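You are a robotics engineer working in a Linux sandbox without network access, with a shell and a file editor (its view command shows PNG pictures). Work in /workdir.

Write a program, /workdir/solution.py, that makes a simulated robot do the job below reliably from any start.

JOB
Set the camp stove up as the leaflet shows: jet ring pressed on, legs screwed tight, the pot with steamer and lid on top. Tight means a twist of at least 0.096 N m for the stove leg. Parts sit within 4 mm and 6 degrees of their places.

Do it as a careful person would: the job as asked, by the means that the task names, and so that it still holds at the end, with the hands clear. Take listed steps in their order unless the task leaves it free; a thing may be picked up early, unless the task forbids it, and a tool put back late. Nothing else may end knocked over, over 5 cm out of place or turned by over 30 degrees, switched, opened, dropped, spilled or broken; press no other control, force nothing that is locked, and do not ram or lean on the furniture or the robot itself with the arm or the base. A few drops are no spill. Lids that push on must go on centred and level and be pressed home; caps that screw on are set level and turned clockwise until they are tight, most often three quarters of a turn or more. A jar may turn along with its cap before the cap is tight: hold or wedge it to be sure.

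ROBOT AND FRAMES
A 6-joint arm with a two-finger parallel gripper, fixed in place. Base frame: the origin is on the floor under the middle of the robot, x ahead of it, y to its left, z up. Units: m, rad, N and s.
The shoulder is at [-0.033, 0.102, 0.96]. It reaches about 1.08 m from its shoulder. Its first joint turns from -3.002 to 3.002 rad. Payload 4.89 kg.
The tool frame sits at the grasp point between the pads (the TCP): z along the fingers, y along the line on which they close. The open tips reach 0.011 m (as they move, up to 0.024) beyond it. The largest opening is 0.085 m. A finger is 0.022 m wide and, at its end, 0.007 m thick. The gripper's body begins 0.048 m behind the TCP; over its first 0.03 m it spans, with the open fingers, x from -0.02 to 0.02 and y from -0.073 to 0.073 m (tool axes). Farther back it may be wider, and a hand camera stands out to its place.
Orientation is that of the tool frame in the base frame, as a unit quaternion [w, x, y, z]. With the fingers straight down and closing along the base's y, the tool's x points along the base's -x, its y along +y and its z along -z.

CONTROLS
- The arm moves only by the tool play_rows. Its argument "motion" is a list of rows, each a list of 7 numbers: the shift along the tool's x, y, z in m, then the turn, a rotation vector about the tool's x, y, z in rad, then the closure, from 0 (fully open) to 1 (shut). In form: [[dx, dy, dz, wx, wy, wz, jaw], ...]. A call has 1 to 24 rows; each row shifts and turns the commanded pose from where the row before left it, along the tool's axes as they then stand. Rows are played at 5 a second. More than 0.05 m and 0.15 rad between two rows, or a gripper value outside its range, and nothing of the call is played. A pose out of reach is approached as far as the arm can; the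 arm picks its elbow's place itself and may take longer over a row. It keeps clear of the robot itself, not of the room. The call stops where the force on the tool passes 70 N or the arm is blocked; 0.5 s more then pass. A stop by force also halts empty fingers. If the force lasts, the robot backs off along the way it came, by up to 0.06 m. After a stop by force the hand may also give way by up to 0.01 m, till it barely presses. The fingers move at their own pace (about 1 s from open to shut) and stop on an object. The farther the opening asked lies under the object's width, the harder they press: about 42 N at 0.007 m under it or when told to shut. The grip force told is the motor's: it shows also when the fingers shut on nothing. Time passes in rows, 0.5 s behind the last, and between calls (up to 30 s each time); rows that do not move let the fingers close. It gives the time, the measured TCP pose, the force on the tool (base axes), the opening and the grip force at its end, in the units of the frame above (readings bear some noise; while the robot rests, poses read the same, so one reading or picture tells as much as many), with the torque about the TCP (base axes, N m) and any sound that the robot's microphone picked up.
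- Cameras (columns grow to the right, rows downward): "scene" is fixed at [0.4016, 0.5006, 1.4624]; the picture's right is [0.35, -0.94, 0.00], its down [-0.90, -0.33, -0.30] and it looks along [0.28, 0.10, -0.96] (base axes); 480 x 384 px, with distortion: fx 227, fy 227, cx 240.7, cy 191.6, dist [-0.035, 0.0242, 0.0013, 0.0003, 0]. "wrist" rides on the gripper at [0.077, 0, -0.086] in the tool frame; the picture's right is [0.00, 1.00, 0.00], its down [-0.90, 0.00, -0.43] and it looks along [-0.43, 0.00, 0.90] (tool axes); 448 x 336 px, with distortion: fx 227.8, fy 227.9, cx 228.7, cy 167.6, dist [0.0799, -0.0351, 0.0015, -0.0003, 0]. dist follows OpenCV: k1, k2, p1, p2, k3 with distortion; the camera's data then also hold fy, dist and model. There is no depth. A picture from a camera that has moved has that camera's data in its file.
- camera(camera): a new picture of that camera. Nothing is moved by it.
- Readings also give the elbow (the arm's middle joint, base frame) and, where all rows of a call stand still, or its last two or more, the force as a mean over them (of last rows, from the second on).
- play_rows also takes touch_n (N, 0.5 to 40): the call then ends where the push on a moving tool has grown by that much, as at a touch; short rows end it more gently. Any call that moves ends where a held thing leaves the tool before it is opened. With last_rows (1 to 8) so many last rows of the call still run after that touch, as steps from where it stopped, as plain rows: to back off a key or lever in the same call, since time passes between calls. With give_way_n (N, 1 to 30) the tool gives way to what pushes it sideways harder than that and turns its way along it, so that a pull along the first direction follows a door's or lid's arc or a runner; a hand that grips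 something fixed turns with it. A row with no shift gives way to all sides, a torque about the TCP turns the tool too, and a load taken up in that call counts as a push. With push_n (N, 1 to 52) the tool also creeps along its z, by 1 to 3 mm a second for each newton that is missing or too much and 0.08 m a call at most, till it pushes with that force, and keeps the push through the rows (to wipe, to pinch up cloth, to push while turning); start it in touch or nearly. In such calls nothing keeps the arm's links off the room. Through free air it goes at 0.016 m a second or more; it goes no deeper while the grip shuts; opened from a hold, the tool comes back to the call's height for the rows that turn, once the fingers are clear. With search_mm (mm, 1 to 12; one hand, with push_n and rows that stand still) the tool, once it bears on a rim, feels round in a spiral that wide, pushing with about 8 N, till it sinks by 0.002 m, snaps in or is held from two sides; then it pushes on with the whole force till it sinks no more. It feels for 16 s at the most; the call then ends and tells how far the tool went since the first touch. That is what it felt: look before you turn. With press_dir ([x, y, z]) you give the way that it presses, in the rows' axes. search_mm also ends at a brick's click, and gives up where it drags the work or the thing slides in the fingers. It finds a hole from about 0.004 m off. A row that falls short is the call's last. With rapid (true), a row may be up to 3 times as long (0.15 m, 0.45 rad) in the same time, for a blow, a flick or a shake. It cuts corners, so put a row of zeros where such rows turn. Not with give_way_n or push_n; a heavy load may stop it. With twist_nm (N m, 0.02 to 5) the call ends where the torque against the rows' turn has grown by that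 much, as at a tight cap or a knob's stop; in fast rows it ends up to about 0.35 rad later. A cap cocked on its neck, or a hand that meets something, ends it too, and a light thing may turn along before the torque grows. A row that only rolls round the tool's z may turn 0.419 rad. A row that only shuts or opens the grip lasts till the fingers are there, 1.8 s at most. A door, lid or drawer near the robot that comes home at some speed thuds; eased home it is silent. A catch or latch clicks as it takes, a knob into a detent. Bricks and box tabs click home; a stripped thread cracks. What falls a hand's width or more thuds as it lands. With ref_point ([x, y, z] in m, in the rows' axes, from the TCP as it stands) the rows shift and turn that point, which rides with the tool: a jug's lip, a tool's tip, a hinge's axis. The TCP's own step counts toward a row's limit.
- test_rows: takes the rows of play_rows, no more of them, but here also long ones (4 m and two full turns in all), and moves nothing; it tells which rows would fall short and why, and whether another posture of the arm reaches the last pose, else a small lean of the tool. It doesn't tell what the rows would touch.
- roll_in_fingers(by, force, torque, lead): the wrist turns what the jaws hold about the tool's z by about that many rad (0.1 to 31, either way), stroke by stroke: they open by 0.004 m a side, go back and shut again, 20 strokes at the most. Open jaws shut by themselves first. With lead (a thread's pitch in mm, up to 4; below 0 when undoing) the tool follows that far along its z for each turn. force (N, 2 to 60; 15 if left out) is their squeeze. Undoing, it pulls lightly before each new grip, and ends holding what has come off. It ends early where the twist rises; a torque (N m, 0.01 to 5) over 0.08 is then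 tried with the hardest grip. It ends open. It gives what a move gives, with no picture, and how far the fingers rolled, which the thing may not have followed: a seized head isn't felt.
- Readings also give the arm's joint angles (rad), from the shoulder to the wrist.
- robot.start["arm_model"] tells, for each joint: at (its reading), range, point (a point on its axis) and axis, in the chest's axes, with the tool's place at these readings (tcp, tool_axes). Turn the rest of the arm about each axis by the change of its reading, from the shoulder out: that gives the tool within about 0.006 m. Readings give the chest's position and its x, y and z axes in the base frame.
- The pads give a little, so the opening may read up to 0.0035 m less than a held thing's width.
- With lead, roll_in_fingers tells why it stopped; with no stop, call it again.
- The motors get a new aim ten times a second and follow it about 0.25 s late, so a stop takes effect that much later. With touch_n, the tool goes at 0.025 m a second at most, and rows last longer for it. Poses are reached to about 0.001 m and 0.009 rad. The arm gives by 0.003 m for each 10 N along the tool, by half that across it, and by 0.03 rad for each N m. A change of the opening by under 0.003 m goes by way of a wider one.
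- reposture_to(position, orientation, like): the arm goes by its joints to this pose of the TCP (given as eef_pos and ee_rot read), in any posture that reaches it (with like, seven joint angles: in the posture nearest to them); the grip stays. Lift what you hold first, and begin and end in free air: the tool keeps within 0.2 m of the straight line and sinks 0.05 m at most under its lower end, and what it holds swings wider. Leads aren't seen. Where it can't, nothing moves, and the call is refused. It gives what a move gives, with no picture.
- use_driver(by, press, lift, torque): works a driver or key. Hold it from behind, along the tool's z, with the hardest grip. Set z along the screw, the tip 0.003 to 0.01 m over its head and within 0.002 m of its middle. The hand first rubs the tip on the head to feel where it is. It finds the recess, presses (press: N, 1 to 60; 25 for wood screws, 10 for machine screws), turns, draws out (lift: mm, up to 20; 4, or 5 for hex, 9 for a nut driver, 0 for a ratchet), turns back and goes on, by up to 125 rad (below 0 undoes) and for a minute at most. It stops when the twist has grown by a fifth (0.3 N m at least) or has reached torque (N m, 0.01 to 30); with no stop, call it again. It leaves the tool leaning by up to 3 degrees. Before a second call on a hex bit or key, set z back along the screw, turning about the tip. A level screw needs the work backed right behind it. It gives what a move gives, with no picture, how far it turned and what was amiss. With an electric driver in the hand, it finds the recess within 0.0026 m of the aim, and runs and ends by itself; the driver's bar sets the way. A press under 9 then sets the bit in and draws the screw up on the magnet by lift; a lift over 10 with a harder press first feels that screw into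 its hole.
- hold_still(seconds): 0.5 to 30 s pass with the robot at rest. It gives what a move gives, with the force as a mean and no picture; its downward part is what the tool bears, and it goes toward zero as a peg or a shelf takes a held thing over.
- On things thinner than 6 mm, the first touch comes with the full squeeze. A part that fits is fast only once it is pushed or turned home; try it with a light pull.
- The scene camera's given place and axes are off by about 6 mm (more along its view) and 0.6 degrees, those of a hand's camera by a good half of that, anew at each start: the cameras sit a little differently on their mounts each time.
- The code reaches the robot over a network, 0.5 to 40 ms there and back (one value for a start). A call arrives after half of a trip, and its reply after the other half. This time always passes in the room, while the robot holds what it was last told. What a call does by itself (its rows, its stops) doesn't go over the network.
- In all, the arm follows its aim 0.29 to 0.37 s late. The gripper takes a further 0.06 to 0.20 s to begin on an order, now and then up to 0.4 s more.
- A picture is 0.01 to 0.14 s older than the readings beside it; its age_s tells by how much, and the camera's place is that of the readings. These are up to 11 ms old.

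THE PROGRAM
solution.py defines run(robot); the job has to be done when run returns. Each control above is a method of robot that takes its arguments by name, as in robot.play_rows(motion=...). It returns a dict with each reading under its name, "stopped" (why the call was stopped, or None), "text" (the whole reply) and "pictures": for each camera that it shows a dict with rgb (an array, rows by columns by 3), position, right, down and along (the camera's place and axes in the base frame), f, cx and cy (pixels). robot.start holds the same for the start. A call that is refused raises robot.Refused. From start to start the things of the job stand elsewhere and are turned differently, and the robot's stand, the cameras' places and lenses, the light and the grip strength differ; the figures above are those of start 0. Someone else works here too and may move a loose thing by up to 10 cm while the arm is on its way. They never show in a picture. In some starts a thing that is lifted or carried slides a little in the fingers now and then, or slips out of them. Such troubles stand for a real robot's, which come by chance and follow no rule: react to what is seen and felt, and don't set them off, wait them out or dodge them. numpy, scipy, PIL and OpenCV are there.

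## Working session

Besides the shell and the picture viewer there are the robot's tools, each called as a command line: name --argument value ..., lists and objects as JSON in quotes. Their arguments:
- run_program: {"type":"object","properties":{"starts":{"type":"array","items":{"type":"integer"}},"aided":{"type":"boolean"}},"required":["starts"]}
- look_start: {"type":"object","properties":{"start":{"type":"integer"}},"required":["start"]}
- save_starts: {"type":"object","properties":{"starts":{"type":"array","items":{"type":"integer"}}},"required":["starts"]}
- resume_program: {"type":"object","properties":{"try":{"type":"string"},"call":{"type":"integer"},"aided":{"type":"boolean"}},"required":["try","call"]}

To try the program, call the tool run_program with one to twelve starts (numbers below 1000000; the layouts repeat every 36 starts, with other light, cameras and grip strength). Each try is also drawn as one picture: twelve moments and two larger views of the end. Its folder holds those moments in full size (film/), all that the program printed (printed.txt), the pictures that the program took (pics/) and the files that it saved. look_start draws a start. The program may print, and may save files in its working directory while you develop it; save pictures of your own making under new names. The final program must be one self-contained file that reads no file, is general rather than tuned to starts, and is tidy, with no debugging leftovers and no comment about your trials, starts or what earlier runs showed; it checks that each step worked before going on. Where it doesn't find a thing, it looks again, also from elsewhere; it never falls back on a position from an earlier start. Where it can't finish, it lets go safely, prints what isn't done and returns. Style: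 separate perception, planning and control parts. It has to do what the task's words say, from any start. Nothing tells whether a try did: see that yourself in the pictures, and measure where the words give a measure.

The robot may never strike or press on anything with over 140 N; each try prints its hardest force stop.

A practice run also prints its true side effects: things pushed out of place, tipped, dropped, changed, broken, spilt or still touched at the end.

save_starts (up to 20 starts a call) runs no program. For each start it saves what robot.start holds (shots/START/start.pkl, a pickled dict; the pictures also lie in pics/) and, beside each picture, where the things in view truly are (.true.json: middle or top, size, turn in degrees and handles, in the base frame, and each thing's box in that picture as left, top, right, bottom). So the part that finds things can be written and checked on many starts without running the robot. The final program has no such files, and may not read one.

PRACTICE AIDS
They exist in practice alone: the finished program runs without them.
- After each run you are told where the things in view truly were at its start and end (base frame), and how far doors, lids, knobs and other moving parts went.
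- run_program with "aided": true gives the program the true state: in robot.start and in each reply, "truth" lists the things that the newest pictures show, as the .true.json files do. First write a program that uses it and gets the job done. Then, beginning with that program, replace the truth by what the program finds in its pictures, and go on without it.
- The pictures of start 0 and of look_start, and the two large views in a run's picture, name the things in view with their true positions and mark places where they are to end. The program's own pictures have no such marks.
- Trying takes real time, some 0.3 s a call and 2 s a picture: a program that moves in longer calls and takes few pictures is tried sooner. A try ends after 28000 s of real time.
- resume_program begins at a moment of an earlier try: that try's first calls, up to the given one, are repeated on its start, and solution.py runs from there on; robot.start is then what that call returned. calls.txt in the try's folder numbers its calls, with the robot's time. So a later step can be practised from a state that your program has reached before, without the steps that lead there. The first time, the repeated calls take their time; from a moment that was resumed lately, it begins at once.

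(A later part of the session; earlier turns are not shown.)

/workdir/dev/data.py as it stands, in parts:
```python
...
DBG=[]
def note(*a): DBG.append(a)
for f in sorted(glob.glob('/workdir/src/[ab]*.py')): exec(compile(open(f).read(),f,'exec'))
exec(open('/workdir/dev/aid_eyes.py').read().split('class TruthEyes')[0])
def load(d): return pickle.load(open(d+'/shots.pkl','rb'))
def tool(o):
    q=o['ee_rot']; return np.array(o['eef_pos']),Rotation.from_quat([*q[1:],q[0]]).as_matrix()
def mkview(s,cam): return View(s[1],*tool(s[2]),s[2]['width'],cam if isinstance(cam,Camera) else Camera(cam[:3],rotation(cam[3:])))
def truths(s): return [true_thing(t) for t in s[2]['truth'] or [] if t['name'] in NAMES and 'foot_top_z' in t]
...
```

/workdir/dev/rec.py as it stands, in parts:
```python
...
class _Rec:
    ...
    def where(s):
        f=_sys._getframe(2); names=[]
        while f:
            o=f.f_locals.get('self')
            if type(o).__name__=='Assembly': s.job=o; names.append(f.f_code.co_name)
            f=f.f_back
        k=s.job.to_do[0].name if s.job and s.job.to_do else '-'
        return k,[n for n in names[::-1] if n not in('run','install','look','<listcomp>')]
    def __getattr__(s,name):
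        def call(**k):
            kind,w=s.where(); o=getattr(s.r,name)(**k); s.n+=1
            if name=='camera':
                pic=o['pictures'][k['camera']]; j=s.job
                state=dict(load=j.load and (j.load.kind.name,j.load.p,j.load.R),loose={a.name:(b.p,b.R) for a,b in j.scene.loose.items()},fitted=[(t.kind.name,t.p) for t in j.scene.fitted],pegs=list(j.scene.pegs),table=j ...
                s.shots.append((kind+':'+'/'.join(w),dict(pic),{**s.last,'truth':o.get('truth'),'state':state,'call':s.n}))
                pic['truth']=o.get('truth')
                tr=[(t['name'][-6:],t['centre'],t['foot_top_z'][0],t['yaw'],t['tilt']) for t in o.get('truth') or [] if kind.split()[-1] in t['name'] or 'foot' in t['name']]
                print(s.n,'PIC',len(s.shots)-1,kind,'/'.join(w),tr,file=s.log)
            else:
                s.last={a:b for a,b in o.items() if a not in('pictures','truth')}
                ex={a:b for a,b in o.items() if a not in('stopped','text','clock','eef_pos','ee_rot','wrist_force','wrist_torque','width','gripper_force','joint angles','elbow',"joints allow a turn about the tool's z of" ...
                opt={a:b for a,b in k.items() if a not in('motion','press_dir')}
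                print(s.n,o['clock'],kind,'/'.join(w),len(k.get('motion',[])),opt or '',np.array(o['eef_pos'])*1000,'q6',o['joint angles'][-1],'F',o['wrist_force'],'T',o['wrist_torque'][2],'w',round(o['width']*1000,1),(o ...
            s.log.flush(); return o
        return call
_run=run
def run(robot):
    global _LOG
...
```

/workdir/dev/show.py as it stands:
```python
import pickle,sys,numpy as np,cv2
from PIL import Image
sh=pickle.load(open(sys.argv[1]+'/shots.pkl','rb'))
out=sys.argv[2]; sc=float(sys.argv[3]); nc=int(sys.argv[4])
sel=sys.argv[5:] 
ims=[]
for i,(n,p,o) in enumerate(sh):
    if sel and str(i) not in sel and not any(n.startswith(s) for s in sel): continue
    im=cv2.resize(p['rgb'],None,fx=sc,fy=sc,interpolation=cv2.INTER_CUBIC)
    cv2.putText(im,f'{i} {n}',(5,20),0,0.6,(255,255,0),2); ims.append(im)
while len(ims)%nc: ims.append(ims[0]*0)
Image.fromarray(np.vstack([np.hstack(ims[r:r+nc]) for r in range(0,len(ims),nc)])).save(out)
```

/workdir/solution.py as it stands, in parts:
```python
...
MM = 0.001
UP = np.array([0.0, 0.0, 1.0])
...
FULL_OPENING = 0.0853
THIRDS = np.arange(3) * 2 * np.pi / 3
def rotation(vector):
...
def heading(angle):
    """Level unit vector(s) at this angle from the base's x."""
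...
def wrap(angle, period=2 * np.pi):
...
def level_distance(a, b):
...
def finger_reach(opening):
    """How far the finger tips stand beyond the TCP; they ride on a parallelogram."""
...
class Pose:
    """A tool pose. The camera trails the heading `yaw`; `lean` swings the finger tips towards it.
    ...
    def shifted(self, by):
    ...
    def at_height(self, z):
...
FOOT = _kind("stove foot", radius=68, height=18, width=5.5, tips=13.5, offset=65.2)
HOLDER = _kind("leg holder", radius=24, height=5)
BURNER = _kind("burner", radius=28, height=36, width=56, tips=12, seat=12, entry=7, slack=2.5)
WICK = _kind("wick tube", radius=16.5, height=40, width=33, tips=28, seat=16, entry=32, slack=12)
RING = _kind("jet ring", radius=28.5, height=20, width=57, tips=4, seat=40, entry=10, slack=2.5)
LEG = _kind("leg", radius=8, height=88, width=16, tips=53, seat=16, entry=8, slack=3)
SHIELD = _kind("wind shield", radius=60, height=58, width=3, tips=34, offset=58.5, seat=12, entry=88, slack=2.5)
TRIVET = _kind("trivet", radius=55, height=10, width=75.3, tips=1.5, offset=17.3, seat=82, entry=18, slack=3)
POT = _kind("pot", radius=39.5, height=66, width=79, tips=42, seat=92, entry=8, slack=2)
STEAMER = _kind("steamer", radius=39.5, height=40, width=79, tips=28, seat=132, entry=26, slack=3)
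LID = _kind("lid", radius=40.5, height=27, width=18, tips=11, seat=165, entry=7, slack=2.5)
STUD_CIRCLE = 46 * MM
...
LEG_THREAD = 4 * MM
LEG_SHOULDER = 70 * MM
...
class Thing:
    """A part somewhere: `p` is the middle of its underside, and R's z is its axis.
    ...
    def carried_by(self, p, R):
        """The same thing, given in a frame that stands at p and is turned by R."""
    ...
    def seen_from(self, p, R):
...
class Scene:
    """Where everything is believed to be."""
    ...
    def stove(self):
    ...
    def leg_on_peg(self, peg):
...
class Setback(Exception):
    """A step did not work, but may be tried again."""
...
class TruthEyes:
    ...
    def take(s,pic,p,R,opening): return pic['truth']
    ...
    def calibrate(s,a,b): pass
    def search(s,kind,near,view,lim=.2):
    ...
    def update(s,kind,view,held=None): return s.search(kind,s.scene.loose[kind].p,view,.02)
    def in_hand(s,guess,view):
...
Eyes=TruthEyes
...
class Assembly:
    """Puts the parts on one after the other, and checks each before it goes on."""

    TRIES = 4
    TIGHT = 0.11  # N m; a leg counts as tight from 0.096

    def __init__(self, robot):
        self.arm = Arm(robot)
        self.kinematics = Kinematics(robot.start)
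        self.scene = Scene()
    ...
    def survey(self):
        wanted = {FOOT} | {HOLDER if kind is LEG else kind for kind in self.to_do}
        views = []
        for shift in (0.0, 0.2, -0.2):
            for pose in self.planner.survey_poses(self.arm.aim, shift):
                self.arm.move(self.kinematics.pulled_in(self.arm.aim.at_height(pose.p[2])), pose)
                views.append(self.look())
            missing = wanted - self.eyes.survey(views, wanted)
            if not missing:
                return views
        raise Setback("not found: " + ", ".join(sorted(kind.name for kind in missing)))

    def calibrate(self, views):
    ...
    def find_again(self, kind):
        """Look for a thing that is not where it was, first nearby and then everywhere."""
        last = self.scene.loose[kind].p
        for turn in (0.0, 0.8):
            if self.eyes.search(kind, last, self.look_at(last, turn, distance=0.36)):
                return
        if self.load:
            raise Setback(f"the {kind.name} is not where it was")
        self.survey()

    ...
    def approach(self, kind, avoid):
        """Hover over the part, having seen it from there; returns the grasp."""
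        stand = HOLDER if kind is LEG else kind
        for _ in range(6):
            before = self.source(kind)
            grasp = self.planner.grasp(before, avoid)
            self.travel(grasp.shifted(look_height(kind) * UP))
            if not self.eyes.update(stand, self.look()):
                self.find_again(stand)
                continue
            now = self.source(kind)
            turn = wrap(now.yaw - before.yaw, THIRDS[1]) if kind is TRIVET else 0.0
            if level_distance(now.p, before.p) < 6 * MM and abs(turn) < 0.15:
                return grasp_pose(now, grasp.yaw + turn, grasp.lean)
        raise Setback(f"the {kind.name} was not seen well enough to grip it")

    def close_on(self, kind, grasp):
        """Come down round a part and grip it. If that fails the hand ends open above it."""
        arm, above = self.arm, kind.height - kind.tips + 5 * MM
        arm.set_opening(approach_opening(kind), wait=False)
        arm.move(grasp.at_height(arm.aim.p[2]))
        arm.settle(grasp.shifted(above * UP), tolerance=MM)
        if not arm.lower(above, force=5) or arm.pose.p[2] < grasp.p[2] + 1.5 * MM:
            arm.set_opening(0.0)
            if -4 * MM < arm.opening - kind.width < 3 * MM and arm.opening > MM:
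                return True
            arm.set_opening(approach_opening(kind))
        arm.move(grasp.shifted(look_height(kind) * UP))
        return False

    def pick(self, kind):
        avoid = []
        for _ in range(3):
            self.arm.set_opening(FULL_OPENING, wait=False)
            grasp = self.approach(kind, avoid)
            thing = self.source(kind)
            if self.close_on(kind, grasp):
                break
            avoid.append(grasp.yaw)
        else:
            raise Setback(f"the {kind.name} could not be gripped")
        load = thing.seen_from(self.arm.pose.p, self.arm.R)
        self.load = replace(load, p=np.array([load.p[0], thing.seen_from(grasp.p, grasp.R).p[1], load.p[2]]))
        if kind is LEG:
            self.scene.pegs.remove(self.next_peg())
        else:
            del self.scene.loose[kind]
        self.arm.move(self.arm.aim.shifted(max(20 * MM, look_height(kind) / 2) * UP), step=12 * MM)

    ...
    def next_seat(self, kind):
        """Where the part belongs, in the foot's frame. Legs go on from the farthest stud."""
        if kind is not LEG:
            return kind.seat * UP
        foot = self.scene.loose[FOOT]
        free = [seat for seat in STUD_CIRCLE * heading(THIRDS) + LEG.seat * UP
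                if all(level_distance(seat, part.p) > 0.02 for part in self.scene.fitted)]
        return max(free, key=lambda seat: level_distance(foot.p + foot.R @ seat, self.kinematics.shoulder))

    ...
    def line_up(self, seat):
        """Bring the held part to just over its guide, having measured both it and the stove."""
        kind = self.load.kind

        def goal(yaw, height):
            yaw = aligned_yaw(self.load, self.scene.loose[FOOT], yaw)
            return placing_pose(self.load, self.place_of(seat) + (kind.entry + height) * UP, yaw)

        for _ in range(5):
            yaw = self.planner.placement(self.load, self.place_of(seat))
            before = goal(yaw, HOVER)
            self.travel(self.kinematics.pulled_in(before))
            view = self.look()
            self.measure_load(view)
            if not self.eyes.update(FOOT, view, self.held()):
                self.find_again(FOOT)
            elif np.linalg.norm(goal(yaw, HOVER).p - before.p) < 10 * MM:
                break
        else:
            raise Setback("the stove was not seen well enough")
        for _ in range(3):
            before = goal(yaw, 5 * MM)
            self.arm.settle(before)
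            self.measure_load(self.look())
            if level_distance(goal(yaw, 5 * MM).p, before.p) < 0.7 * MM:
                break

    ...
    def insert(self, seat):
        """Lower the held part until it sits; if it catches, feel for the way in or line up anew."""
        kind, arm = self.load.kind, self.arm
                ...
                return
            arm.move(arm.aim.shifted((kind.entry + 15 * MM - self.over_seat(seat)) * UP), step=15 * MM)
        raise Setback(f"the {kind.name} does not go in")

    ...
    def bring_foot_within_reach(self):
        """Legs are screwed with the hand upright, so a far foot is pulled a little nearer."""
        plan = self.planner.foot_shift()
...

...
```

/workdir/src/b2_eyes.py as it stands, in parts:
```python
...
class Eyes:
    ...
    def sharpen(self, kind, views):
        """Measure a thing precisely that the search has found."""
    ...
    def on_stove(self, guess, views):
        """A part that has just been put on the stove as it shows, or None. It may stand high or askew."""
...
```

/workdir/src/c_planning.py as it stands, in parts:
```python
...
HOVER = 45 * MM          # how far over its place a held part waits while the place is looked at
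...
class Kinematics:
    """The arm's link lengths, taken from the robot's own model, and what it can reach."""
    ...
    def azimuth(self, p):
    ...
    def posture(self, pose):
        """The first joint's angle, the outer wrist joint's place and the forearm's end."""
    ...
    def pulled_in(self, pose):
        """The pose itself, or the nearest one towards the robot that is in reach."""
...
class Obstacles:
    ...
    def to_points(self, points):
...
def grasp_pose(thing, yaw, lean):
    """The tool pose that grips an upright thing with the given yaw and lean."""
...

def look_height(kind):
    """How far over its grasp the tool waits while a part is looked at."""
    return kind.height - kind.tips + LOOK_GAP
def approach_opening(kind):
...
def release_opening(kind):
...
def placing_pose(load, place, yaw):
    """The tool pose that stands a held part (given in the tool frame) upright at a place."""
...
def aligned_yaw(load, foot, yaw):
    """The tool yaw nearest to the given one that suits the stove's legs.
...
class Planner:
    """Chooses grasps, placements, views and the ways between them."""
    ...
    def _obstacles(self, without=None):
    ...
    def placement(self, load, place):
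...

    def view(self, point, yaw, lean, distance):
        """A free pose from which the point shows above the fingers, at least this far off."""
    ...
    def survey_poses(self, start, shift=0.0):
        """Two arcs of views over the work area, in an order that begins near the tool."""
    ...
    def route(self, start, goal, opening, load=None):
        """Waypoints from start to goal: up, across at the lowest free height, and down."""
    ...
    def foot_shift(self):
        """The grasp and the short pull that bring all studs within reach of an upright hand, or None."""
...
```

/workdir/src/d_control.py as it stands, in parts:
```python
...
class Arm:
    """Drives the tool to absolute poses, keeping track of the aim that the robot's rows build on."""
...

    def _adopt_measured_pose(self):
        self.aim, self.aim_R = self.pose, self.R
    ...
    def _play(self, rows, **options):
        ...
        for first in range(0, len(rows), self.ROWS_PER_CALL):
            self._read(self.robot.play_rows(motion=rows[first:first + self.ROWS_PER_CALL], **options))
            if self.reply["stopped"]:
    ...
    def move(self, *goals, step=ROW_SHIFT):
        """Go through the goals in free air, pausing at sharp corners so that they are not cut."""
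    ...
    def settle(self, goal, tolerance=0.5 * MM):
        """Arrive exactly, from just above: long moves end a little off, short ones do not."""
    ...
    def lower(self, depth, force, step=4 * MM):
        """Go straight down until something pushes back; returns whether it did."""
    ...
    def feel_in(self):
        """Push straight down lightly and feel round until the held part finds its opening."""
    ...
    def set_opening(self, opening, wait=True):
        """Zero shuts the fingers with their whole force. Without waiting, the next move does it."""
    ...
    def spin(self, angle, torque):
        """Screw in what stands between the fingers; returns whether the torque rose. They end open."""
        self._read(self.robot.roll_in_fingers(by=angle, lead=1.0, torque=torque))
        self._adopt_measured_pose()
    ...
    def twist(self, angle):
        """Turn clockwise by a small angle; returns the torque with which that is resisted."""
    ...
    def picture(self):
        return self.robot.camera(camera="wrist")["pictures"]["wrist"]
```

```bash
cd /workdir; cp src/e_job.py dev/e_job_old.txt; cat > src/e_job.py <<'E'
# ======================================================================================
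# The job
# ======================================================================================

class Assembly:
    """Puts the parts on one after the other, and checks each before it goes on."""

    TRIES = 6
    TIGHT = 0.11  # N m; a leg counts as tight from 0.096
    RESTS_ON = {WICK: BURNER, RING: BURNER, STEAMER: POT, LID: STEAMER}

    def __init__(self, robot):
        self.arm = Arm(robot)
        self.kinematics = Kinematics(robot.start)
        self.scene = Scene()
        self.planner = Planner(self.kinematics, self.scene)
        self.eyes = Eyes(self.scene)
        self.load = None   # the part in the fingers, in the tool frame
        self.vacant = []   # places on the table from which parts were taken
        self.to_do = [BURNER, WICK, RING, LEG, LEG, LEG, SHIELD, TRIVET, POT, STEAMER, LID]

    # ---- looking

    def travel(self, goal):
        opening = self.arm.opening if self.load else FULL_OPENING
        self.arm.move(*self.planner.route(self.arm.aim, goal, opening, self.load))

    def look(self):
        return self.eyes.take(self.arm.picture(), self.arm.pose.p, self.arm.R, self.arm.opening)

    def look_at(self, point, turn=0.0, lean=0.0, distance=0.22):
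        self.travel(self.planner.view(point, self.kinematics.azimuth(point) + turn, lean, distance))
        return self.look()

    def survey(self, wanted):
        """Look over the whole table, and from more places while something is missing."""
        views = []
        for shift in (0.0, 0.2, -0.2):
            for pose in self.planner.survey_poses(self.arm.aim, shift):
                self.arm.move(self.kinematics.pulled_in(self.arm.aim.at_height(pose.p[2])), pose)
                views.append(self.look())
            wanted = self.eyes.search(views, wanted)
            if not wanted and self.scene.easel:
                break
        if wanted:
            raise Setback("not found: " + ", ".join(sorted(kind.name for kind in wanted)))
        return views

    def learn_the_scene(self):
        far = self.survey({FOOT, HOLDER, *self.to_do} - {LEG})
        foot = self.scene.loose[FOOT].p + FOOT.height * UP
        close = [self.look_at(foot, turn, lean) for turn, lean in ((-1.4, 0.0), (0.0, 0.25), (1.4, 0.0), (0.0, -0.2))]
        self.eyes.calibrate(far, close)

    def find_again(self, kind):
        """Look for a thing that is not where it was, first nearby and then everywhere."""
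        last = self.scene.loose[kind].p
        for turn in (0.0, 0.9, -0.9):
            views = [self.look_at(last, turn, distance=0.36)]
            if not self.eyes.search(views, {kind}):
                break
        else:
            views = self.survey({kind})
        self.eyes.sharpen(kind, views)

    # ---- picking

    def next_peg(self):
        return min(self.scene.pegs, key=lambda peg: level_distance(self.scene.leg_on_peg(peg).p,
                                                                    self.kinematics.shoulder))

    def source(self, kind):
        """The part of this kind that is to be taken next."""
        return self.scene.loose.get(kind) or self.scene.leg_on_peg(self.next_peg())

    def has_moved(self, kind, by):
        """Look at the part from where the hand is; whether it is gone or farther off than this."""
        before = self.source(kind)
        stand = kind if kind in self.scene.loose else HOLDER
        if not self.eyes.update(stand, self.look()):
            return None
        now = self.source(kind)
        return level_distance(now.p, before.p) + 0.04 * abs(wrap(now.yaw - before.yaw)) > by

    def approach(self, kind, avoid):
        """Bring the open fingers to just over the part, having seen it from there; returns the grasp."""
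        for _ in range(8):
            planned = self.source(kind)
            grasp = self.planner.grasp(planned, avoid)
            self.arm.set_opening(FULL_OPENING, wait=False)
            self.travel(grasp.shifted(look_height(kind) * UP))
            moved = self.has_moved(kind, 6 * MM)
            if moved is None:
                self.find_again(kind if kind in self.scene.loose else HOLDER)
            elif not moved:
                self.hover(kind, adjusted_grasp(grasp, planned, self.source(kind)))
                if self.has_moved(kind, 3 * MM) is False:
                    return adjusted_grasp(grasp, planned, self.source(kind))
        raise Setback(f"the {kind.name} was not seen well enough to grip it")

    def hover(self, kind, grasp):
        self.arm.set_opening(approach_opening(kind), wait=False)
        self.arm.move(grasp.at_height(self.arm.aim.p[2]), grasp.shifted((clear_height(kind) + 3 * MM) * UP))

    def close_on(self, kind, grasp):
        """Come down round a part and grip it. If that fails the hand ends open above it."""
        arm = self.arm
        arm.settle(grasp.shifted(clear_height(kind) * UP), tolerance=MM)
        if not arm.lower(clear_height(kind), force=5) or arm.pose.p[2] < grasp.p[2] + 1.5 * MM:
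            arm.set_opening(0.0)
            if -4 * MM < arm.opening - kind.width < 3 * MM and arm.opening > MM:
                return True
            arm.set_opening(approach_opening(kind))
        arm.move(grasp.shifted(look_height(kind) * UP))
        return False

    def pick(self, kind):
        avoid = []
        for _ in range(3):
            grasp = self.approach(kind, avoid)
            thing = self.source(kind)
            if self.close_on(kind, grasp):
                break
            avoid.append(grasp.yaw)
        else:
            raise Setback(f"the {kind.name} could not be gripped")
        load = thing.seen_from(self.arm.pose.p, self.arm.R)
        self.load = replace(load, p=np.array([load.p[0], thing.seen_from(grasp.p, grasp.R).p[1], load.p[2]]))
        if self.scene.loose.pop(kind, None) is None:
            self.scene.pegs.remove(self.next_peg())
        elif thing.p[2] < self.scene.table + 2 * MM:
            self.vacant.append(thing.p)
        self.arm.move(self.arm.aim.shifted(max(20 * MM, look_height(kind) / 2) * UP), step=12 * MM)

    # ---- placing

    def next_seat(self, kind):
        """Where the part belongs, in the foot's frame. Legs go on from the farthest stud."""
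        if kind is not LEG:
            below = [part.p for part in self.scene.fitted if part.kind is self.RESTS_ON.get(kind)]
            return np.array([*(below[0][:2] if below else (0, 0)), kind.seat])
        free = [seat for seat in STUD_CIRCLE * heading(THIRDS) + LEG.seat * UP
                if all(level_distance(seat, part.p) > 0.02 for part in self.scene.fitted)]
        return max(free, key=lambda seat: level_distance(self.place_of(seat), self.kinematics.shoulder))

    def place_of(self, seat):
        foot = self.scene.loose[FOOT]
        return foot.p + foot.R @ seat

    def held(self):
        return self.load.carried_by(self.arm.pose.p, self.arm.R)

    def holds_something(self):
        return self.arm.opening > self.load.kind.width / 3

    def measure_load(self, view):
        guess = self.held()
        if guess.kind is LEG and self.arm.opening < 0.75 * LEG.width:
            tips = self.arm.pose.p[2] - finger_reach(self.arm.opening) - guess.p[2]
            guess = guess.moved(dz=min(0.0, tips - LEG_SHOULDER - 3 * MM))
        seen = self.eyes.in_hand(guess, view) if self.holds_something() else None
        if seen is None:
            raise Setback(f"the {guess.kind.name} is not in the fingers as it should be")
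        self.load = seen.seen_from(self.arm.pose.p, self.arm.R)

    def line_up(self, seat):
        """Bring the held part to just over its guide, having measured both it and the stove."""
        kind = self.load.kind

        def goal(yaw, height):
            yaw = aligned_yaw(self.load, self.scene.loose[FOOT], yaw)
            return placing_pose(self.load, self.place_of(seat) + (kind.entry + height) * UP, yaw)

        for _ in range(5):
            yaw = self.planner.placement(self.load, self.place_of(seat))
            before = goal(yaw, HOVER)
            self.travel(self.kinematics.pulled_in(before))
            view = self.look()
            self.measure_load(view)
            if not self.eyes.update(FOOT, view, self.held()):
                self.find_again(FOOT)
            elif level_distance(goal(yaw, HOVER).p, before.p) < 10 * MM:
                break
        else:
            raise Setback("the stove was not seen well enough")
        for _ in range(3):
            before = goal(yaw, 5 * MM)
            self.arm.settle(before)
            self.measure_load(self.look())
            if level_distance(goal(yaw, 5 * MM).p, before.p) < 0.7 * MM:
                break

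    def over_seat(self, seat):
        return self.held().p[2] - self.place_of(seat)[2]

    def insert(self, seat):
        """Lower the held part until it sits; if it catches, feel for the way in or line up anew."""
        kind, arm = self.load.kind, self.arm
        for _ in range(3):
            self.line_up(seat)
            arm.sounds = ""
            arm.lower(self.over_seat(seat) + 4 * MM, force=3)
            if self.over_seat(seat) > kind.slack:
                arm.feel_in()
            if kind in (RING, LID):
                arm.lower(self.over_seat(seat) + 6 * MM, force=12 if kind is RING else 6, step=2 * MM)
            if kind is RING and "snap" not in arm.sounds and self.over_seat(seat) < 5 * MM:
                arm.lower(self.over_seat(seat) + 9 * MM, force=25, step=2 * MM)
            if self.over_seat(seat) < kind.slack or kind is RING and "snap" in arm.sounds:
                return
            arm.move(arm.aim.shifted((kind.entry + 15 * MM - self.over_seat(seat)) * UP), step=15 * MM)
        raise Setback(f"the {kind.name} does not go in")

    def let_go(self):
        kind, self.load = self.load.kind, None
        self.arm.set_opening(release_opening(kind))

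    def withdraw(self, kind):
        clear = self.arm.aim.shifted((clear_height(kind) + 7 * MM) * UP)
        self.arm.move(clear, self.kinematics.pulled_in(clear.shifted(25 * MM * UP)), step=25 * MM)
        self.arm.set_opening(FULL_OPENING)

    def screw_tight(self, seat):
        """Run the leg down its thread, then twist it with the full grip; returns whether the torque stays up."""
        arm, axis = self.arm, self.place_of(seat)
        height = axis[2] + LEG.tips + finger_reach(LEG.width)
        arm.move(Pose(np.array([*axis[:2], height]), arm.aim.yaw))
        for _ in range(4):
            if not arm.spin(31, 0.13):
                arm.spin(10, 0.13)
            middle = self.kinematics.posture(arm.aim)[0]
            upright = Pose(arm.aim.p, arm.aim.yaw)
            arm.move(upright, replace(upright, yaw=max(upright.yaw, middle - 1.0)))
            arm.set_opening(0.0)
            gripped, torques = arm.opening > LEG.width / 2, []
            while gripped and len(torques) < 12:
                torques.append(arm.twist(0.06))
                if len(torques) >= 6 and not 0.04 < np.mean(torques[-5:]) < self.TIGHT:
                    break
            arm.set_opening(release_opening(LEG))
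            if not gripped or np.mean(torques[-5:]) >= self.TIGHT:
                return gripped
        return False

    def bring_foot_within_reach(self):
        """Legs are screwed with the hand upright, so a far foot is pulled a little nearer."""
        plan = self.planner.foot_shift()
        if plan is None:
            return
        grasp, shift = plan
        self.travel(grasp.shifted(0.07 * UP))
        self.hover(FOOT, grasp)
        if self.close_on(FOOT, grasp):
            self.arm.move(self.arm.aim.shifted(shift), step=5 * MM)
            self.arm.set_opening(approach_opening(FOOT))
            self.arm.move(self.arm.aim.shifted(0.07 * UP))
            self.scene.loose[FOOT] = self.scene.loose[FOOT].moved(*shift[:2])
        self.arm.set_opening(FULL_OPENING, wait=False)
        if not self.eyes.update(FOOT, self.look_at(self.scene.loose[FOOT].p)):
            self.find_again(FOOT)

    # ---- checking and recovering

    def inspect(self, kind, seat):
        """Look at the part just put on, from several sides if in doubt; returns it and whether it sits."""
        views, seen = [], None
        for turn in (None, 0.9, -0.9):
            views.append(self.look() if turn is None else self.look_at(self.place_of(seat), turn, 0.3, 0.25))
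            foot = self.scene.loose[FOOT]
            self.eyes.update(FOOT, views[-1], Thing(kind, self.place_of(seat), foot.R))
            expected = Thing(kind, self.place_of(seat), self.scene.loose[FOOT].R)
            seen = self.eyes.on_stove(expected, views)
            note("inspect", kind.name, seen and (seen.p - expected.p) / MM, seen and np.degrees(seen.tilt))
            if seen and level_distance(seen.p, expected.p) < 3.5 * MM and seen.p[2] < expected.p[2] + 3 * MM \
                    and seen.tilt < np.radians(4):
                return seen, True
        return seen, False

    def put_down(self):
        """Stand the held part on a vacant spot of the table and let go."""
        kind = self.load.kind
        place = self.planner.roomiest(self.vacant)
        self.travel(placing_pose(self.load, place + HOVER * UP, self.planner.placement(self.load, place)))
        self.arm.lower(HOVER + 4 * MM, force=3)
        self.scene.loose[kind] = Thing(kind, place, rotation(self.held().yaw * UP))
        self.let_go()
        self.withdraw(kind)

    def recover(self):
        """After a setback, put down what is still held, or note over which spot it was lost."""
        if self.load is None:
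            return
        self.arm.set_opening(0.0)
        if self.holds_something():
            self.put_down()
        else:
            kind, spot = self.load.kind, np.array([*self.held().p[:2], self.scene.table])
            self.load, self.scene.loose[kind] = None, Thing(kind, spot)
            self.arm.set_opening(FULL_OPENING)
            self.find_again(kind)

    def install(self, kind):
        if kind is LEG and self.to_do.count(LEG) == 3:
            self.bring_foot_within_reach()
        self.pick(kind)
        seat = self.next_seat(kind)
        self.insert(seat)
        self.let_go()
        fast = kind is not LEG or self.screw_tight(seat)
        seat = seat - LEG_THREAD * (kind is LEG) * UP
        self.withdraw(kind)
        seen, sits = self.inspect(kind, seat)
        if not (sits and fast):
            self.scene.loose[kind] = Thing(kind, seen.p if seen else self.place_of(seat), self.scene.loose[FOOT].R)
            raise Setback(f"the {kind.name} does not sit as it should")
        foot = self.scene.loose[FOOT]
        if kind not in (LEG, TRIVET):
            seat = np.array([*seen.seen_from(foot.p, foot.R).p[:2], seat[2]])
        self.scene.fitted.append(Thing(kind, seat))

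    def persist(self, step, *arguments):
        """Do a step; after a setback, tidy up and do it anew."""
        for tries_left in reversed(range(self.TRIES)):
            try:
                self.recover()
                return step(*arguments)
            except Setback as setback:
                note("setback", str(setback))
                if not tries_left:
                    raise

    def leave(self):
        """Let go of what is held, where it can stand, and take the hand away."""
        for step in (self.recover, self.raise_hand):
            try:
                step()
            except Setback as setback:
                print(f"While leaving: {setback}.")

    def raise_hand(self):
        self.arm.move(self.kinematics.pulled_in(self.arm.aim.at_height(self.scene.table + 0.33)))

    def run(self):
        try:
            self.persist(self.learn_the_scene)
            while self.to_do:
                self.persist(self.install, self.to_do[0])
                self.to_do.pop(0)
            print("The stove is set up.")
        except Setback as setback:
            print(f"Stopped: {setback}. Not fitted: {', '.join(kind.name for kind in self.to_do)}.")
        self.leave()


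def run(robot):
    Assembly(robot).run()
E
python3 - <<'E'
s=open('/workdir/src/c_planning.py').read()
s=s.replace('''def look_height(kind):
''','''def adjusted_grasp(grasp, planned, thing):
    """A grasp that was planned for a thing's former place, carried over to where it is now."""
    turn = wrap(thing.yaw - planned.yaw, THIRDS[1]) if thing.kind is TRIVET else 0.0
    return grasp_pose(thing, grasp.yaw + turn, grasp.lean)


def clear_height(kind):
    """How far over its grasp the tool is when the finger tips just clear the part."""
    return kind.height - kind.tips + 5 * MM


def look_height(kind):
''')
s=s.replace('''    def view(self, point, yaw, lean, distance):''','''    def roomiest(self, places):
        return places[self._obstacles().to_points(np.array(places)).argmax()]

    def view(self, point, yaw, lean, distance):''')
open('/workdir/src/c_planning.py','w').write(s)
s=open('/workdir/src/d_control.py').read()
s=s.replace('''    def _adopt_measured_pose(self):''','''    def _call(self, control, **arguments):
        try:
            return getattr(self.robot, control)(**arguments)
        except self.robot.Refused as refusal:
            self._adopt_measured_pose()
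            raise Setback(f"the robot refused a call ({refusal})") from refusal

    def _adopt_measured_pose(self):''')
s=s.replace('self.robot.play_rows(motion','self._call("play_rows", motion').replace('self.robot.roll_in_fingers(by','self._call("roll_in_fingers", by').replace('self.robot.camera(camera','self._call("camera", camera')
open('/workdir/src/d_control.py','w').write(s)
s=open('/workdir/dev/rec.py').read()
s=s.replace("t['foot_top_z'][0],t['yaw'],t['tilt']) for t in o.get('truth') or [] if kind","t['foot_top_z'][0],t['yaw'],t['tilt']) for t in o.get('truth') or [] if 'foot_top_z' in t and 'centre' in t if kind")
s=s.replace("('run','install','look','<listcomp>')","('run','install','look','<listcomp>','persist')")
s=s.replace("_run=run\n","""def note(*a):
    if a[0]=='candidate' and not a[-1]: return
    t=' '.join(f'{x:.2f}' if isinstance(x,float) else str(np.round(x*(1000 if a[0]=='candidate' else 1),1)) if isinstance(x,np.ndarray) else str(x) for x in a)
    print('   #',t,file=_LOG)
    if a[0]=='setback': print(t[:110])
_run=run
""")
open('/workdir/dev/rec.py','w').write(s)
E
cat > dev/build.sh <<'E'
#!/bin/bash
# build.sh rec|final [extra dev file]
cd /workdir
case $1 in
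 rec) for f in src/[a-e]*_*.py; do cat $f; echo; done | cat - dev/rec.py $2 > solution.py;;
 final) python3 - <<'P'
import glob,re
s='\n\n\n'.join(open(f).read().strip('\n') for f in sorted(glob.glob('src/[a-e]*_*.py')))+'\n'
s=re.sub(r'(?m)^ *note\(.*\n','',s)
open('solution.py','w').write(s)
P
;;
esac
python3 -c "import ast;ast.parse(open('solution.py').read())"
E
dev/build.sh rec; python3 -c "import solution"
```

```text
(no output)
```

run_program --starts '[108,109,110,111]' --aided true

```text
start 108: the program ran to its end; ended at 672 s after 286 calls; force stops 0; side effects: none; picture: runs/017_start108/film.png
truly, at the start (base frame, m): stove foot middle [0.594, 0.602, 0.751], turned -53.0 degrees; brass burner middle [0.43, 0.573, 0.758], turned 69.0 degrees; wick tube middle [0.508, 0.454, 0.76], turned 3.0 degrees; wind shield middle [0.601, 0.389, 0.769], turned -47.0 degrees; trivet middle [0.411, 0.717, 0.745], turned -66.0 degrees; enamel pot middle [0.725, 0.499, 0.773], turned -80.0 degrees; steamer basket middle [0.827, 0.43, 0.76], turned -150.0 degrees; pot lid middle [0.747, 0.336, 0.753], turned 110.0 degrees; jet ring middle [0.306, 0.654, 0.75], turned -60.0 degrees; stove leg middle [0.509, 0.821, 0.789], turned -68.0 degrees; stove leg middle [0.527, 0.777, 0.789], turned -68.0 degrees; stove leg middle [0.545, 0.732, 0.789], turned -68.0 degrees
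truly, at the end (base frame, m): stove foot middle [0.595, 0.602, 0.751], turned -53.0 degrees; wind shield middle [0.595, 0.603, 0.781], turned -78.0 degrees; trivet middle [0.604, 0.609, 0.827], turned -53.0 degrees; enamel pot middle [0.595, 0.601, 0.865], turned -68.0 degrees; steamer basket middle [0.595, 0.602, 0.892], turned -131.0 degrees; pot lid middle [0.595, 0.602, 0.919], turned 133.0 degrees; jet ring middle [0.595, 0.601, 0.79], turned -82.0 degrees; stove leg middle [0.6, 0.557, 0.796], turned -84.0 degrees; stove leg middle [0.553, 0.62, 0.796], turned -120.0 degrees; leaflet middle [0.814, 0.767, 0.873], turned -43.0 degrees; leg holder middle [0.527, 0.777, 0.748], turned -68.0 degrees
The stove is set up.

start 109: the program ran to its end; ended at 693 s after 295 calls; force stops 0; side effects: none; picture: runs/017_start109/film.png
truly, at the start (base frame, m): stove foot middle [0.585, 0.457, 0.751], turned -45.0 degrees; brass burner middle [0.385, 0.475, 0.758], turned -56.0 degrees; wick tube middle [0.306, 0.449, 0.76], turned -69.0 degrees; wind shield middle [0.541, 0.214, 0.769], turned -167.0 degrees; trivet middle [0.262, 0.554, 0.745], turned 39.0 degrees; enamel pot middle [0.715, 0.303, 0.773], turned 33.0 degrees; steamer basket middle [0.878, 0.342, 0.76], turned -148.0 degrees; pot lid middle [0.682, 0.119, 0.753], turned -128.0 degrees; jet ring middle [0.48, 0.375, 0.75], turned -139.0 degrees; stove leg middle [0.436, 0.648, 0.789], turned -32.0 degrees; stove leg middle [0.477, 0.622, 0.789], turned -32.0 degrees; stove leg middle [0.517, 0.597, 0.789], turned -32.0 degrees; breakfast muesli pack middle [0.779, 0.048, 0.756], turned -47.0 degrees; snack peanut pack middle [0.839, -0.019, 0.752], turned -42.0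 degrees; trail meal pack middle [0.892, 0.158, 0.753], turned -43.0 degrees
truly, at the end (base frame, m): stove foot middle [0.586, 0.456, 0.751], turned -46.0 degrees; brass burner middle [0.586, 0.457, 0.77], turned -65.0 degrees; wind shield middle [0.587, 0.456, 0.781], turned -177.0 degrees; trivet middle [0.595, 0.465, 0.827], turned -46.0 degrees; enamel pot middle [0.588, 0.455, 0.865], turned 52.0 degrees; steamer basket middle [0.587, 0.456, 0.892], turned -128.0 degrees; pot lid middle [0.587, 0.456, 0.919], turned -103.0 degrees; jet ring middle [0.586, 0.457, 0.79], turned -141.0 degrees; stove leg middle [0.597, 0.413, 0.796], turned 23.0 degrees; stove leg middle [0.543, 0.469, 0.796], turned -85.0 degrees; leaflet middle [0.696, 0.638, 0.873], turned -46.0 degrees; leg holder middle [0.477, 0.622, 0.748], turned -32.0 degrees
The stove is set up.

start 110: the program ran to its end; ended at 138 s after 101 calls; force stops 0; side effects: none; picture: runs/017_start110/film.png
truly, at the start (base frame, m): stove foot middle [0.699, 0.442, 0.751], turned -32.0 degrees; brass burner middle [0.665, 0.617, 0.758], turned 91.0 degrees; wick tube middle [0.372, 0.642, 0.76], turned 65.0 degrees; wind shield middle [0.648, 0.237, 0.769], turned -30.0 degrees; trivet middle [0.409, 0.518, 0.745], turned 93.0 degrees; enamel pot middle [0.82, 0.342, 0.773], turned 125.0 degrees; steamer basket middle [0.884, 0.225, 0.76], turned -126.0 degrees; pot lid middle [0.802, 0.152, 0.753], turned -140.0 degrees; jet ring middle [0.564, 0.372, 0.75], turned 164.0 degrees; stove leg middle [0.496, 0.632, 0.789], turned -51.0 degrees; stove leg middle [0.526, 0.595, 0.789], turned -51.0 degrees; stove leg middle [0.556, 0.557, 0.789], turned -51.0 degrees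; leg holder middle [0.526, 0.595, 0.748], turned -51.0 degrees
truly, at the end (base frame, m): stove foot middle [0.699, 0.442, 0.751], turned -32.0 degrees; brass burner middle [0.7, 0.442, 0.77], turned 95.0 degrees; wick tube middle [0.699, 0.442, 0.776], turned 34.0 degrees; wind shield middle [0.648, 0.237, 0.769], turned -30.0 degrees; trivet middle [0.409, 0.518, 0.745], turned 93.0 degrees; enamel pot middle [0.82, 0.342, 0.773], turned 125.0 degrees; steamer basket middle [0.884, 0.225, 0.76], turned -126.0 degrees; pot lid middle [0.802, 0.152, 0.753], turned -140.0 degrees; jet ring middle [0.7, 0.442, 0.79], turned 158.0 degrees; stove leg middle [0.496, 0.632, 0.789], turned -51.0 degrees; stove leg middle [0.526, 0.595, 0.789], turned -51.0 degrees; stove leg middle [0.557, 0.557, 0.789], turned -45.0 degrees; leg holder middle [0.526, 0.595, 0.748], turned -51.0 degrees; leaflet middle [0.869, 0.657, 0.873], turned -45.0 degrees
setback a move was stopped (stopped in row 2: the held thing left the tool; the commanded pose is now the meas
EXC 98 ValueError('not enough values to unpack (expected 3, got 0)')

start 111: the program ran to its end; ended at 705 s after 297 calls; force stops 0; side effects: none; picture: runs/017_start111/film.png
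truly, at the start (base frame, m): stove foot middle [0.565, 0.578, 0.751], turned -43.0 degrees; brass burner middle [0.429, 0.537, 0.758], turned -70.0 degrees; wick tube middle [0.492, 0.483, 0.76], turned 60.0 degrees; wind shield middle [0.602, 0.392, 0.769], turned -40.0 degrees; trivet middle [0.319, 0.715, 0.745], turned -9.0 degrees; enamel pot middle [0.696, 0.472, 0.773], turned -50.0 degrees; steamer basket middle [0.776, 0.36, 0.76], turned -167.0 degrees; pot lid middle [0.691, 0.255, 0.753], turned 16.0 degrees; jet ring middle [0.404, 0.633, 0.75], turned 141.0 degrees; stove leg middle [0.526, 0.802, 0.789], turned -54.0 degrees; stove leg middle [0.554, 0.763, 0.789], turned -54.0 degrees; stove leg middle [0.583, 0.724, 0.789], turned -54.0 degrees
truly, at the end (base frame, m): stove foot middle [0.565, 0.578, 0.751], turned -44.0 degrees; wind shield middle [0.564, 0.578, 0.781], turned -61.0 degrees; trivet middle [0.572, 0.588, 0.827], turned -44.0 degrees; enamel pot middle [0.566, 0.577, 0.865], turned -38.0 degrees; steamer basket middle [0.565, 0.577, 0.892], turned -145.0 degrees; pot lid middle [0.566, 0.577, 0.919], turned 42.0 degrees; stove leg middle [0.577, 0.535, 0.796], turned -82.0 degrees; stove leg middle [0.521, 0.589, 0.796], turned -73.0 degrees; leaflet middle [0.763, 0.763, 0.873], turned -45.0 degrees; leg holder middle [0.554, 0.763, 0.748], turned -54.0 degrees
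The stove is set up.
```

```bash
cd /workdir; cat > dev/notes.py <<'E'
import sys,glob,re,numpy as np
G={}
for d in sorted(glob.glob(sys.argv[1])):
    L=open(d+'/log.txt').read().splitlines(); lab=''; last=''
    for l in L:
        m=re.match(r'\d+ PIC (\d+) (.*?) (\S*) \[',l)
        if m: i=m.group(1); lab=m.group(3).split('/')[-1]; kind=m.group(2); lab+=' low' if 'hover' in last else ''
        elif l.startswith('   # update') or l.startswith('   # confirm'):
            G.setdefault((' '.join(l.split()[1:-1]),lab+(' '+kind if 'foot' in l and len(sys.argv)>2 else '')),[]).append((float(l.split()[-1]),d[-3:]+'#'+i))
        elif l.startswith('   # inspect'):
            m=re.match(r'   # inspect (.*) \[(.*)\] (.*)',l)
            if m: e=np.array(m.group(2).split(),float); G.setdefault(('~'+m.group(1),''),[]).append((np.hypot(*e[:2]),e[2],float(m.group(3)),d[-3:]+'#'+i))
            else: print(d[-3:],i,l)
        elif not l.startswith('   #'): last=l
for k,a in sorted(G.items()):
    if k[0][0]=='~': A=np.array([x[:3] for x in a]); print(k[0],len(a),'xy %.1f z %.1f..%.1f tilt %.1f'%(A[:,0].max(),A[:,1].min(),A[:,1].max(),A[:,2].max()))
    else: print(*k,len(a),'%.2f'%np.median([x[0] for x in a]),*min(a))
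E
python3 dev/notes.py 'runs/017*'; tail -32 runs/017_start110/log.txt | head -14 | cut -c1-250;  python3 dev/events.py 'runs/017*' | cut -c1-420
```

```text
confirm burner inspect 4 0.54 0.5 109#14
confirm burner line_up 8 0.55 0.49 109#12
confirm jet ring inspect 4 0.62 0.6 110#24
confirm jet ring line_up 8 0.54 0.52 111#25
confirm leg inspect 9 0.41 0.23 108#29
confirm leg line_up 18 0.43 0.27 108#28
confirm lid inspect 3 0.68 0.64 109#65
confirm lid line_up 6 0.63 0.58 109#63
confirm pot inspect 3 0.61 0.57 109#55
confirm pot line_up 6 0.59 0.58 109#53
confirm steamer inspect 3 0.58 0.54 109#60
confirm steamer line_up 6 0.47 0.45 109#58
confirm trivet inspect 3 0.34 0.29 108#51
confirm trivet line_up 6 0.40 0.31 109#48
confirm wick tube inspect 4 0.55 0.5 109#19
confirm wick tube line_up 8 0.53 0.48 109#17
confirm wind shield inspect 3 0.55 0.54 109#45
confirm wind shield line_up 6 0.44 0.4 108#44
update burner has_moved 5 0.50 0.14 111#10
update burner has_moved low 4 0.50 0.46 109#11
update jet ring has_moved 4 0.61 0.61 109#20
update jet ring has_moved low 4 0.59 0.58 108#21
update leg holder has_moved 11 0.45 0.37 109#25
update leg holder has_moved low 10 0.48 0.4 109#27
update lid has_moved 3 0.70 0.7 109#61
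update lid has_moved low 3 0.69 0.67 109#62
update pot has_moved 3 0.64 0.63 108#52
update pot has_moved low 3 0.63 0.63 108#53
update steamer has_moved 3 0.45 0.4 109#56
update steamer has_moved low 3 0.46 0.41 109#57
update stove foot inspect 36 0.46 0.35 108#46
update stove foot line_up 36 0.45 0.35 109#63
update trivet has_moved 3 0.39 0.36 109#46
update trivet has_moved low 3 0.37 0.37 109#47
update wick tube has_moved 4 0.60 0.59 108#15
update wick tube has_moved low 4 0.57 0.54 110#16
update wind shield has_moved 4 0.51 0.26 108#40
update wind shield has_moved low 3 0.53 0.53 109#42
~burner 4 xy 0.9 z -0.7..-0.1 tilt 0.2
~jet ring 4 xy 0.9 z -0.5..0.1 tilt 0.3
~leg 9 xy 0.2 z -2.0..0.8 tilt 0.1
~lid 3 xy 0.9 z -1.1..-0.1 tilt 0.3
~pot 3 xy 1.7 z -0.7..-0.1 tilt 0.5
~steamer 3 xy 0.8 z -1.3..-0.8 tilt 0.5
~trivet 3 xy 1.0 z -0.8..-0.2 tilt 0.4
~wick tube 4 xy 0.9 z -0.3..0.6 tilt 0.5
~wind shield 3 xy 1.0 z -0.3..0.0 tilt 0.3
Traceback (most recent call last):
  File "solution.py", line 1635, in run
    try: _run(r)
         ~~~~^^^
  File "solution.py", line 1595, in run
    Assembly(robot).run()
    ~~~~~~~~~~~~~~~~~~~^^
  File "solution.py", line 1586, in run
    self.persist(self.install, self.to_do[0])
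    ~~~~~~~~~~~~^^^^^^^^^^^^^^^^^^^^^^^^^^^^^
  File "solution.py", line 1564, in persist
    self.recover()
    ~~~~~~~~~~~~^^
  File "solution.py", line 1539, in recover
_start108 search: ['wick', 'leg'] | MOVED wind shield 24 @wind shield:pick/approach/has_moved; MOVED wind shield 41 @wind shield:pick/approach/find_again/look_at
_start109 search: ['burner', 'leg', 'trivet'] | held pot [ 0.3 -0.1  2.7] tilt 0; held steamer [-0.4  0.8  7.5] tilt 0
_start110 search: [] | held jet ring [-1.7  0.1  7.5] tilt 1
_start111 search: ['leg', 'leg', 'trivet'] | MOVED brass burner 31 @burner:pick/approach/has_moved; MOVED brass burner 42 @burner:pick/approach/find_again/look_at
```

```bash
cd /workdir; grep -B8 -A4 "left the tool" runs/017_start110/log.txt | cut -c1-330; grep "jet ring" runs/017_start110/log.txt | sed -n 12,30p | cut -c1-200; python3 dev/show.py runs/017_start110 v/a.png 1 3 26 27 28 22 23 24
```

```text
87 PIC 26 leg pick/approach/has_moved [('e foot', [0.699, 0.442, 0.751], 0.74, -32.0, 0), ('ve leg', [0.496, 0.632, 0.789], 0.745, -51.0, 0), ('ve leg', [0.526, 0.595, 0.789], 0.745, -51.0, 0), ('ve leg', [0.556, 0.557, 0.789], 0.745, -51.0, 0), ('holder', [0.526, 0.595, 0.748], 0.74, -51.0, 0)]
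   # update leg holder 0.44
88 124.0 leg pick/close_on 1  [556.2 557.6 866. ] q6 -0.702 F [-0.5, 0.5, -0.3] T -0.01 w 36.0  
89 124.8 leg pick/close_on 1  [557.1 557.6 862.2] q6 -0.703 F [0.3, 1.0, -0.6] T -0.01 w 36.0  
90 125.7 leg pick/close_on 1  [556.  556.6 861.9] q6 -0.703 F [-1.1, 0.0, -0.4] T 0.0 w 36.0  
91 128.6 leg pick/close_on 11 {'touch_n': 5} [556.9 556.8 822.9] q6 -0.703 F [0.5, -0.4, 0.1] T -0.02 w 36.0  
92 130.0 leg pick/close_on 1  [556.9 556.8 822.8] q6 -0.703 F [-0.6, -0.6, -0.3] T -0.01 w 16.0  
93 131.3 leg pick 3  [555.1 556.6 857.1] q6 -0.702 F [0.2, -0.1, 0.5] T -0.02 w 0.0  
94 132.1 leg insert/line_up/travel 8  [555.3 556.4 857.8] q6 -0.702 F [0.1, -0.5, 0.2] T 0.04 w 0.0 stopped in row 2: the held thing left the tool; the commande 
   # setback a move was stopped (stopped in row 2: the held thing left the tool; the commanded pose is now the measured one)
95 132.9 leg recover 1  [555.1 556.7 857. ] q6 -0.702 F [-0.4, -0.2, 0.3] T 0.0 w 0.0  
96 135.0 leg recover 1  [555.1 556.7 857. ] q6 -0.702 F [0.2, -0.8, 0.2] T 0.03 w 85.2  
97 137.3 leg recover/find_again/look_at/travel 8  [ 539.7  538.1 1000. ] q6 -0.185 F [-0.2, 0.0, -0.5] T 0.0 w 85.2  
98 PIC 27 leg recover/find_again/look_at [('e foot', [0.699, 0.442, 0.751], 0.74, -32.0, 0), ('ve leg', [0.496, 0.632, 0.789], 0.745, -51.0, 0), ('ve leg', [0.526, 0.595, 0.789], 0.745, -51.0, 0), ('ve leg', [0.557, 0.557, 0.789], 0.745, -45.0, 0), ('holder', [0.526, 0.595, 0.748], 0.74, -51.0, 0)]
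70 101.1 jet ring pick/close_on 6 {'touch_n': 5} [564.3 371.1 763.9] q6 -0.216 F [-0.4, 0.0, -0.1] T 0.02 w 77.2  
71 103.2 jet ring pick/close_on 1  [564.2 371.1 764. ] q6 -0.216 F [-0.5, -0.6, 0.3] T -0.01 w 56.2  
72 104.5 jet ring pick 3  [563.7 371.  789. ] q6 -0.215 F [0.1, 1.2, -0.9] T 0.01 w 56.2  
73 106.6 jet ring insert/line_up/travel 7  [699.9 442.2 858.1] q6 -0.169 F [-0.5, 0.1, -0.2] T 0.0 w 56.1  
74 PIC 22 jet ring insert/line_up [('e foot', [0.699, 0.442, 0.751], 0.74, -32.0, 0), ('t ring', [0.701, 0.443, 0.837], 0.826, 158.0, 1)]
   # confirm jet ring 0.54
75 107.6 jet ring insert/line_up 1  [699.6 440.9 828.9] q6 -0.171 F [0.5, 0.5, -1.9] T 0.03 w 56.1  
76 108.5 jet ring insert/line_up 1  [699.7 440.8 825.6] q6 -0.171 F [-1.3, 0.0, -1.1] T -0.01 w 56.1  
77 PIC 23 jet ring insert/line_up [('e foot', [0.699, 0.442, 0.751], 0.74, -32.0, 0), ('t ring', [0.7, 0.441, 0.804], 0.794, 158.0, 1)]
   # confirm jet ring 0.54
78 110.2 jet ring insert 5 {'touch_n': 3} [699.5 441.6 811.5] q6 -0.169 F [-0.3, 0.9, -1.5] T 0.02 w 56.1 stopped in row 5: the force on the tool changed by as much a {'heard': 'snap'}
79 112.0 jet ring insert 4 {'touch_n': 12} [699.7 441.8 811.4] q6 -0.169 F [0.1, 0.8, 0.1] T 0.02 w 56.1 stopped in row 4: the force on the tool changed by as much a 
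80 113.2 jet ring let_go 1  [700.7 441.8 811.4] q6 -0.171 F [-0.2, -0.1, -0.3] T 0.04 w 67.6  
81 114.7 jet ring withdraw 4  [699.6 441.2 865.3] q6 -0.171 F [-0.4, 0.7, -0.3] T 0.0 w 67.6  
82 116.0 jet ring withdraw 1  [699.4 441.2 865. ] q6 -0.171 F [0.0, -0.4, 0.9] T 0.01 w 85.6  
83 PIC 24 jet ring inspect [('e foot', [0.699, 0.442, 0.751], 0.74, -32.0, 0), ('t ring', [0.7, 0.442, 0.79], 0.78, 158.0, 0)]
   # confirm jet ring 0.60
   # inspect jet ring [0.3 0.8 0.1] 0.35
```

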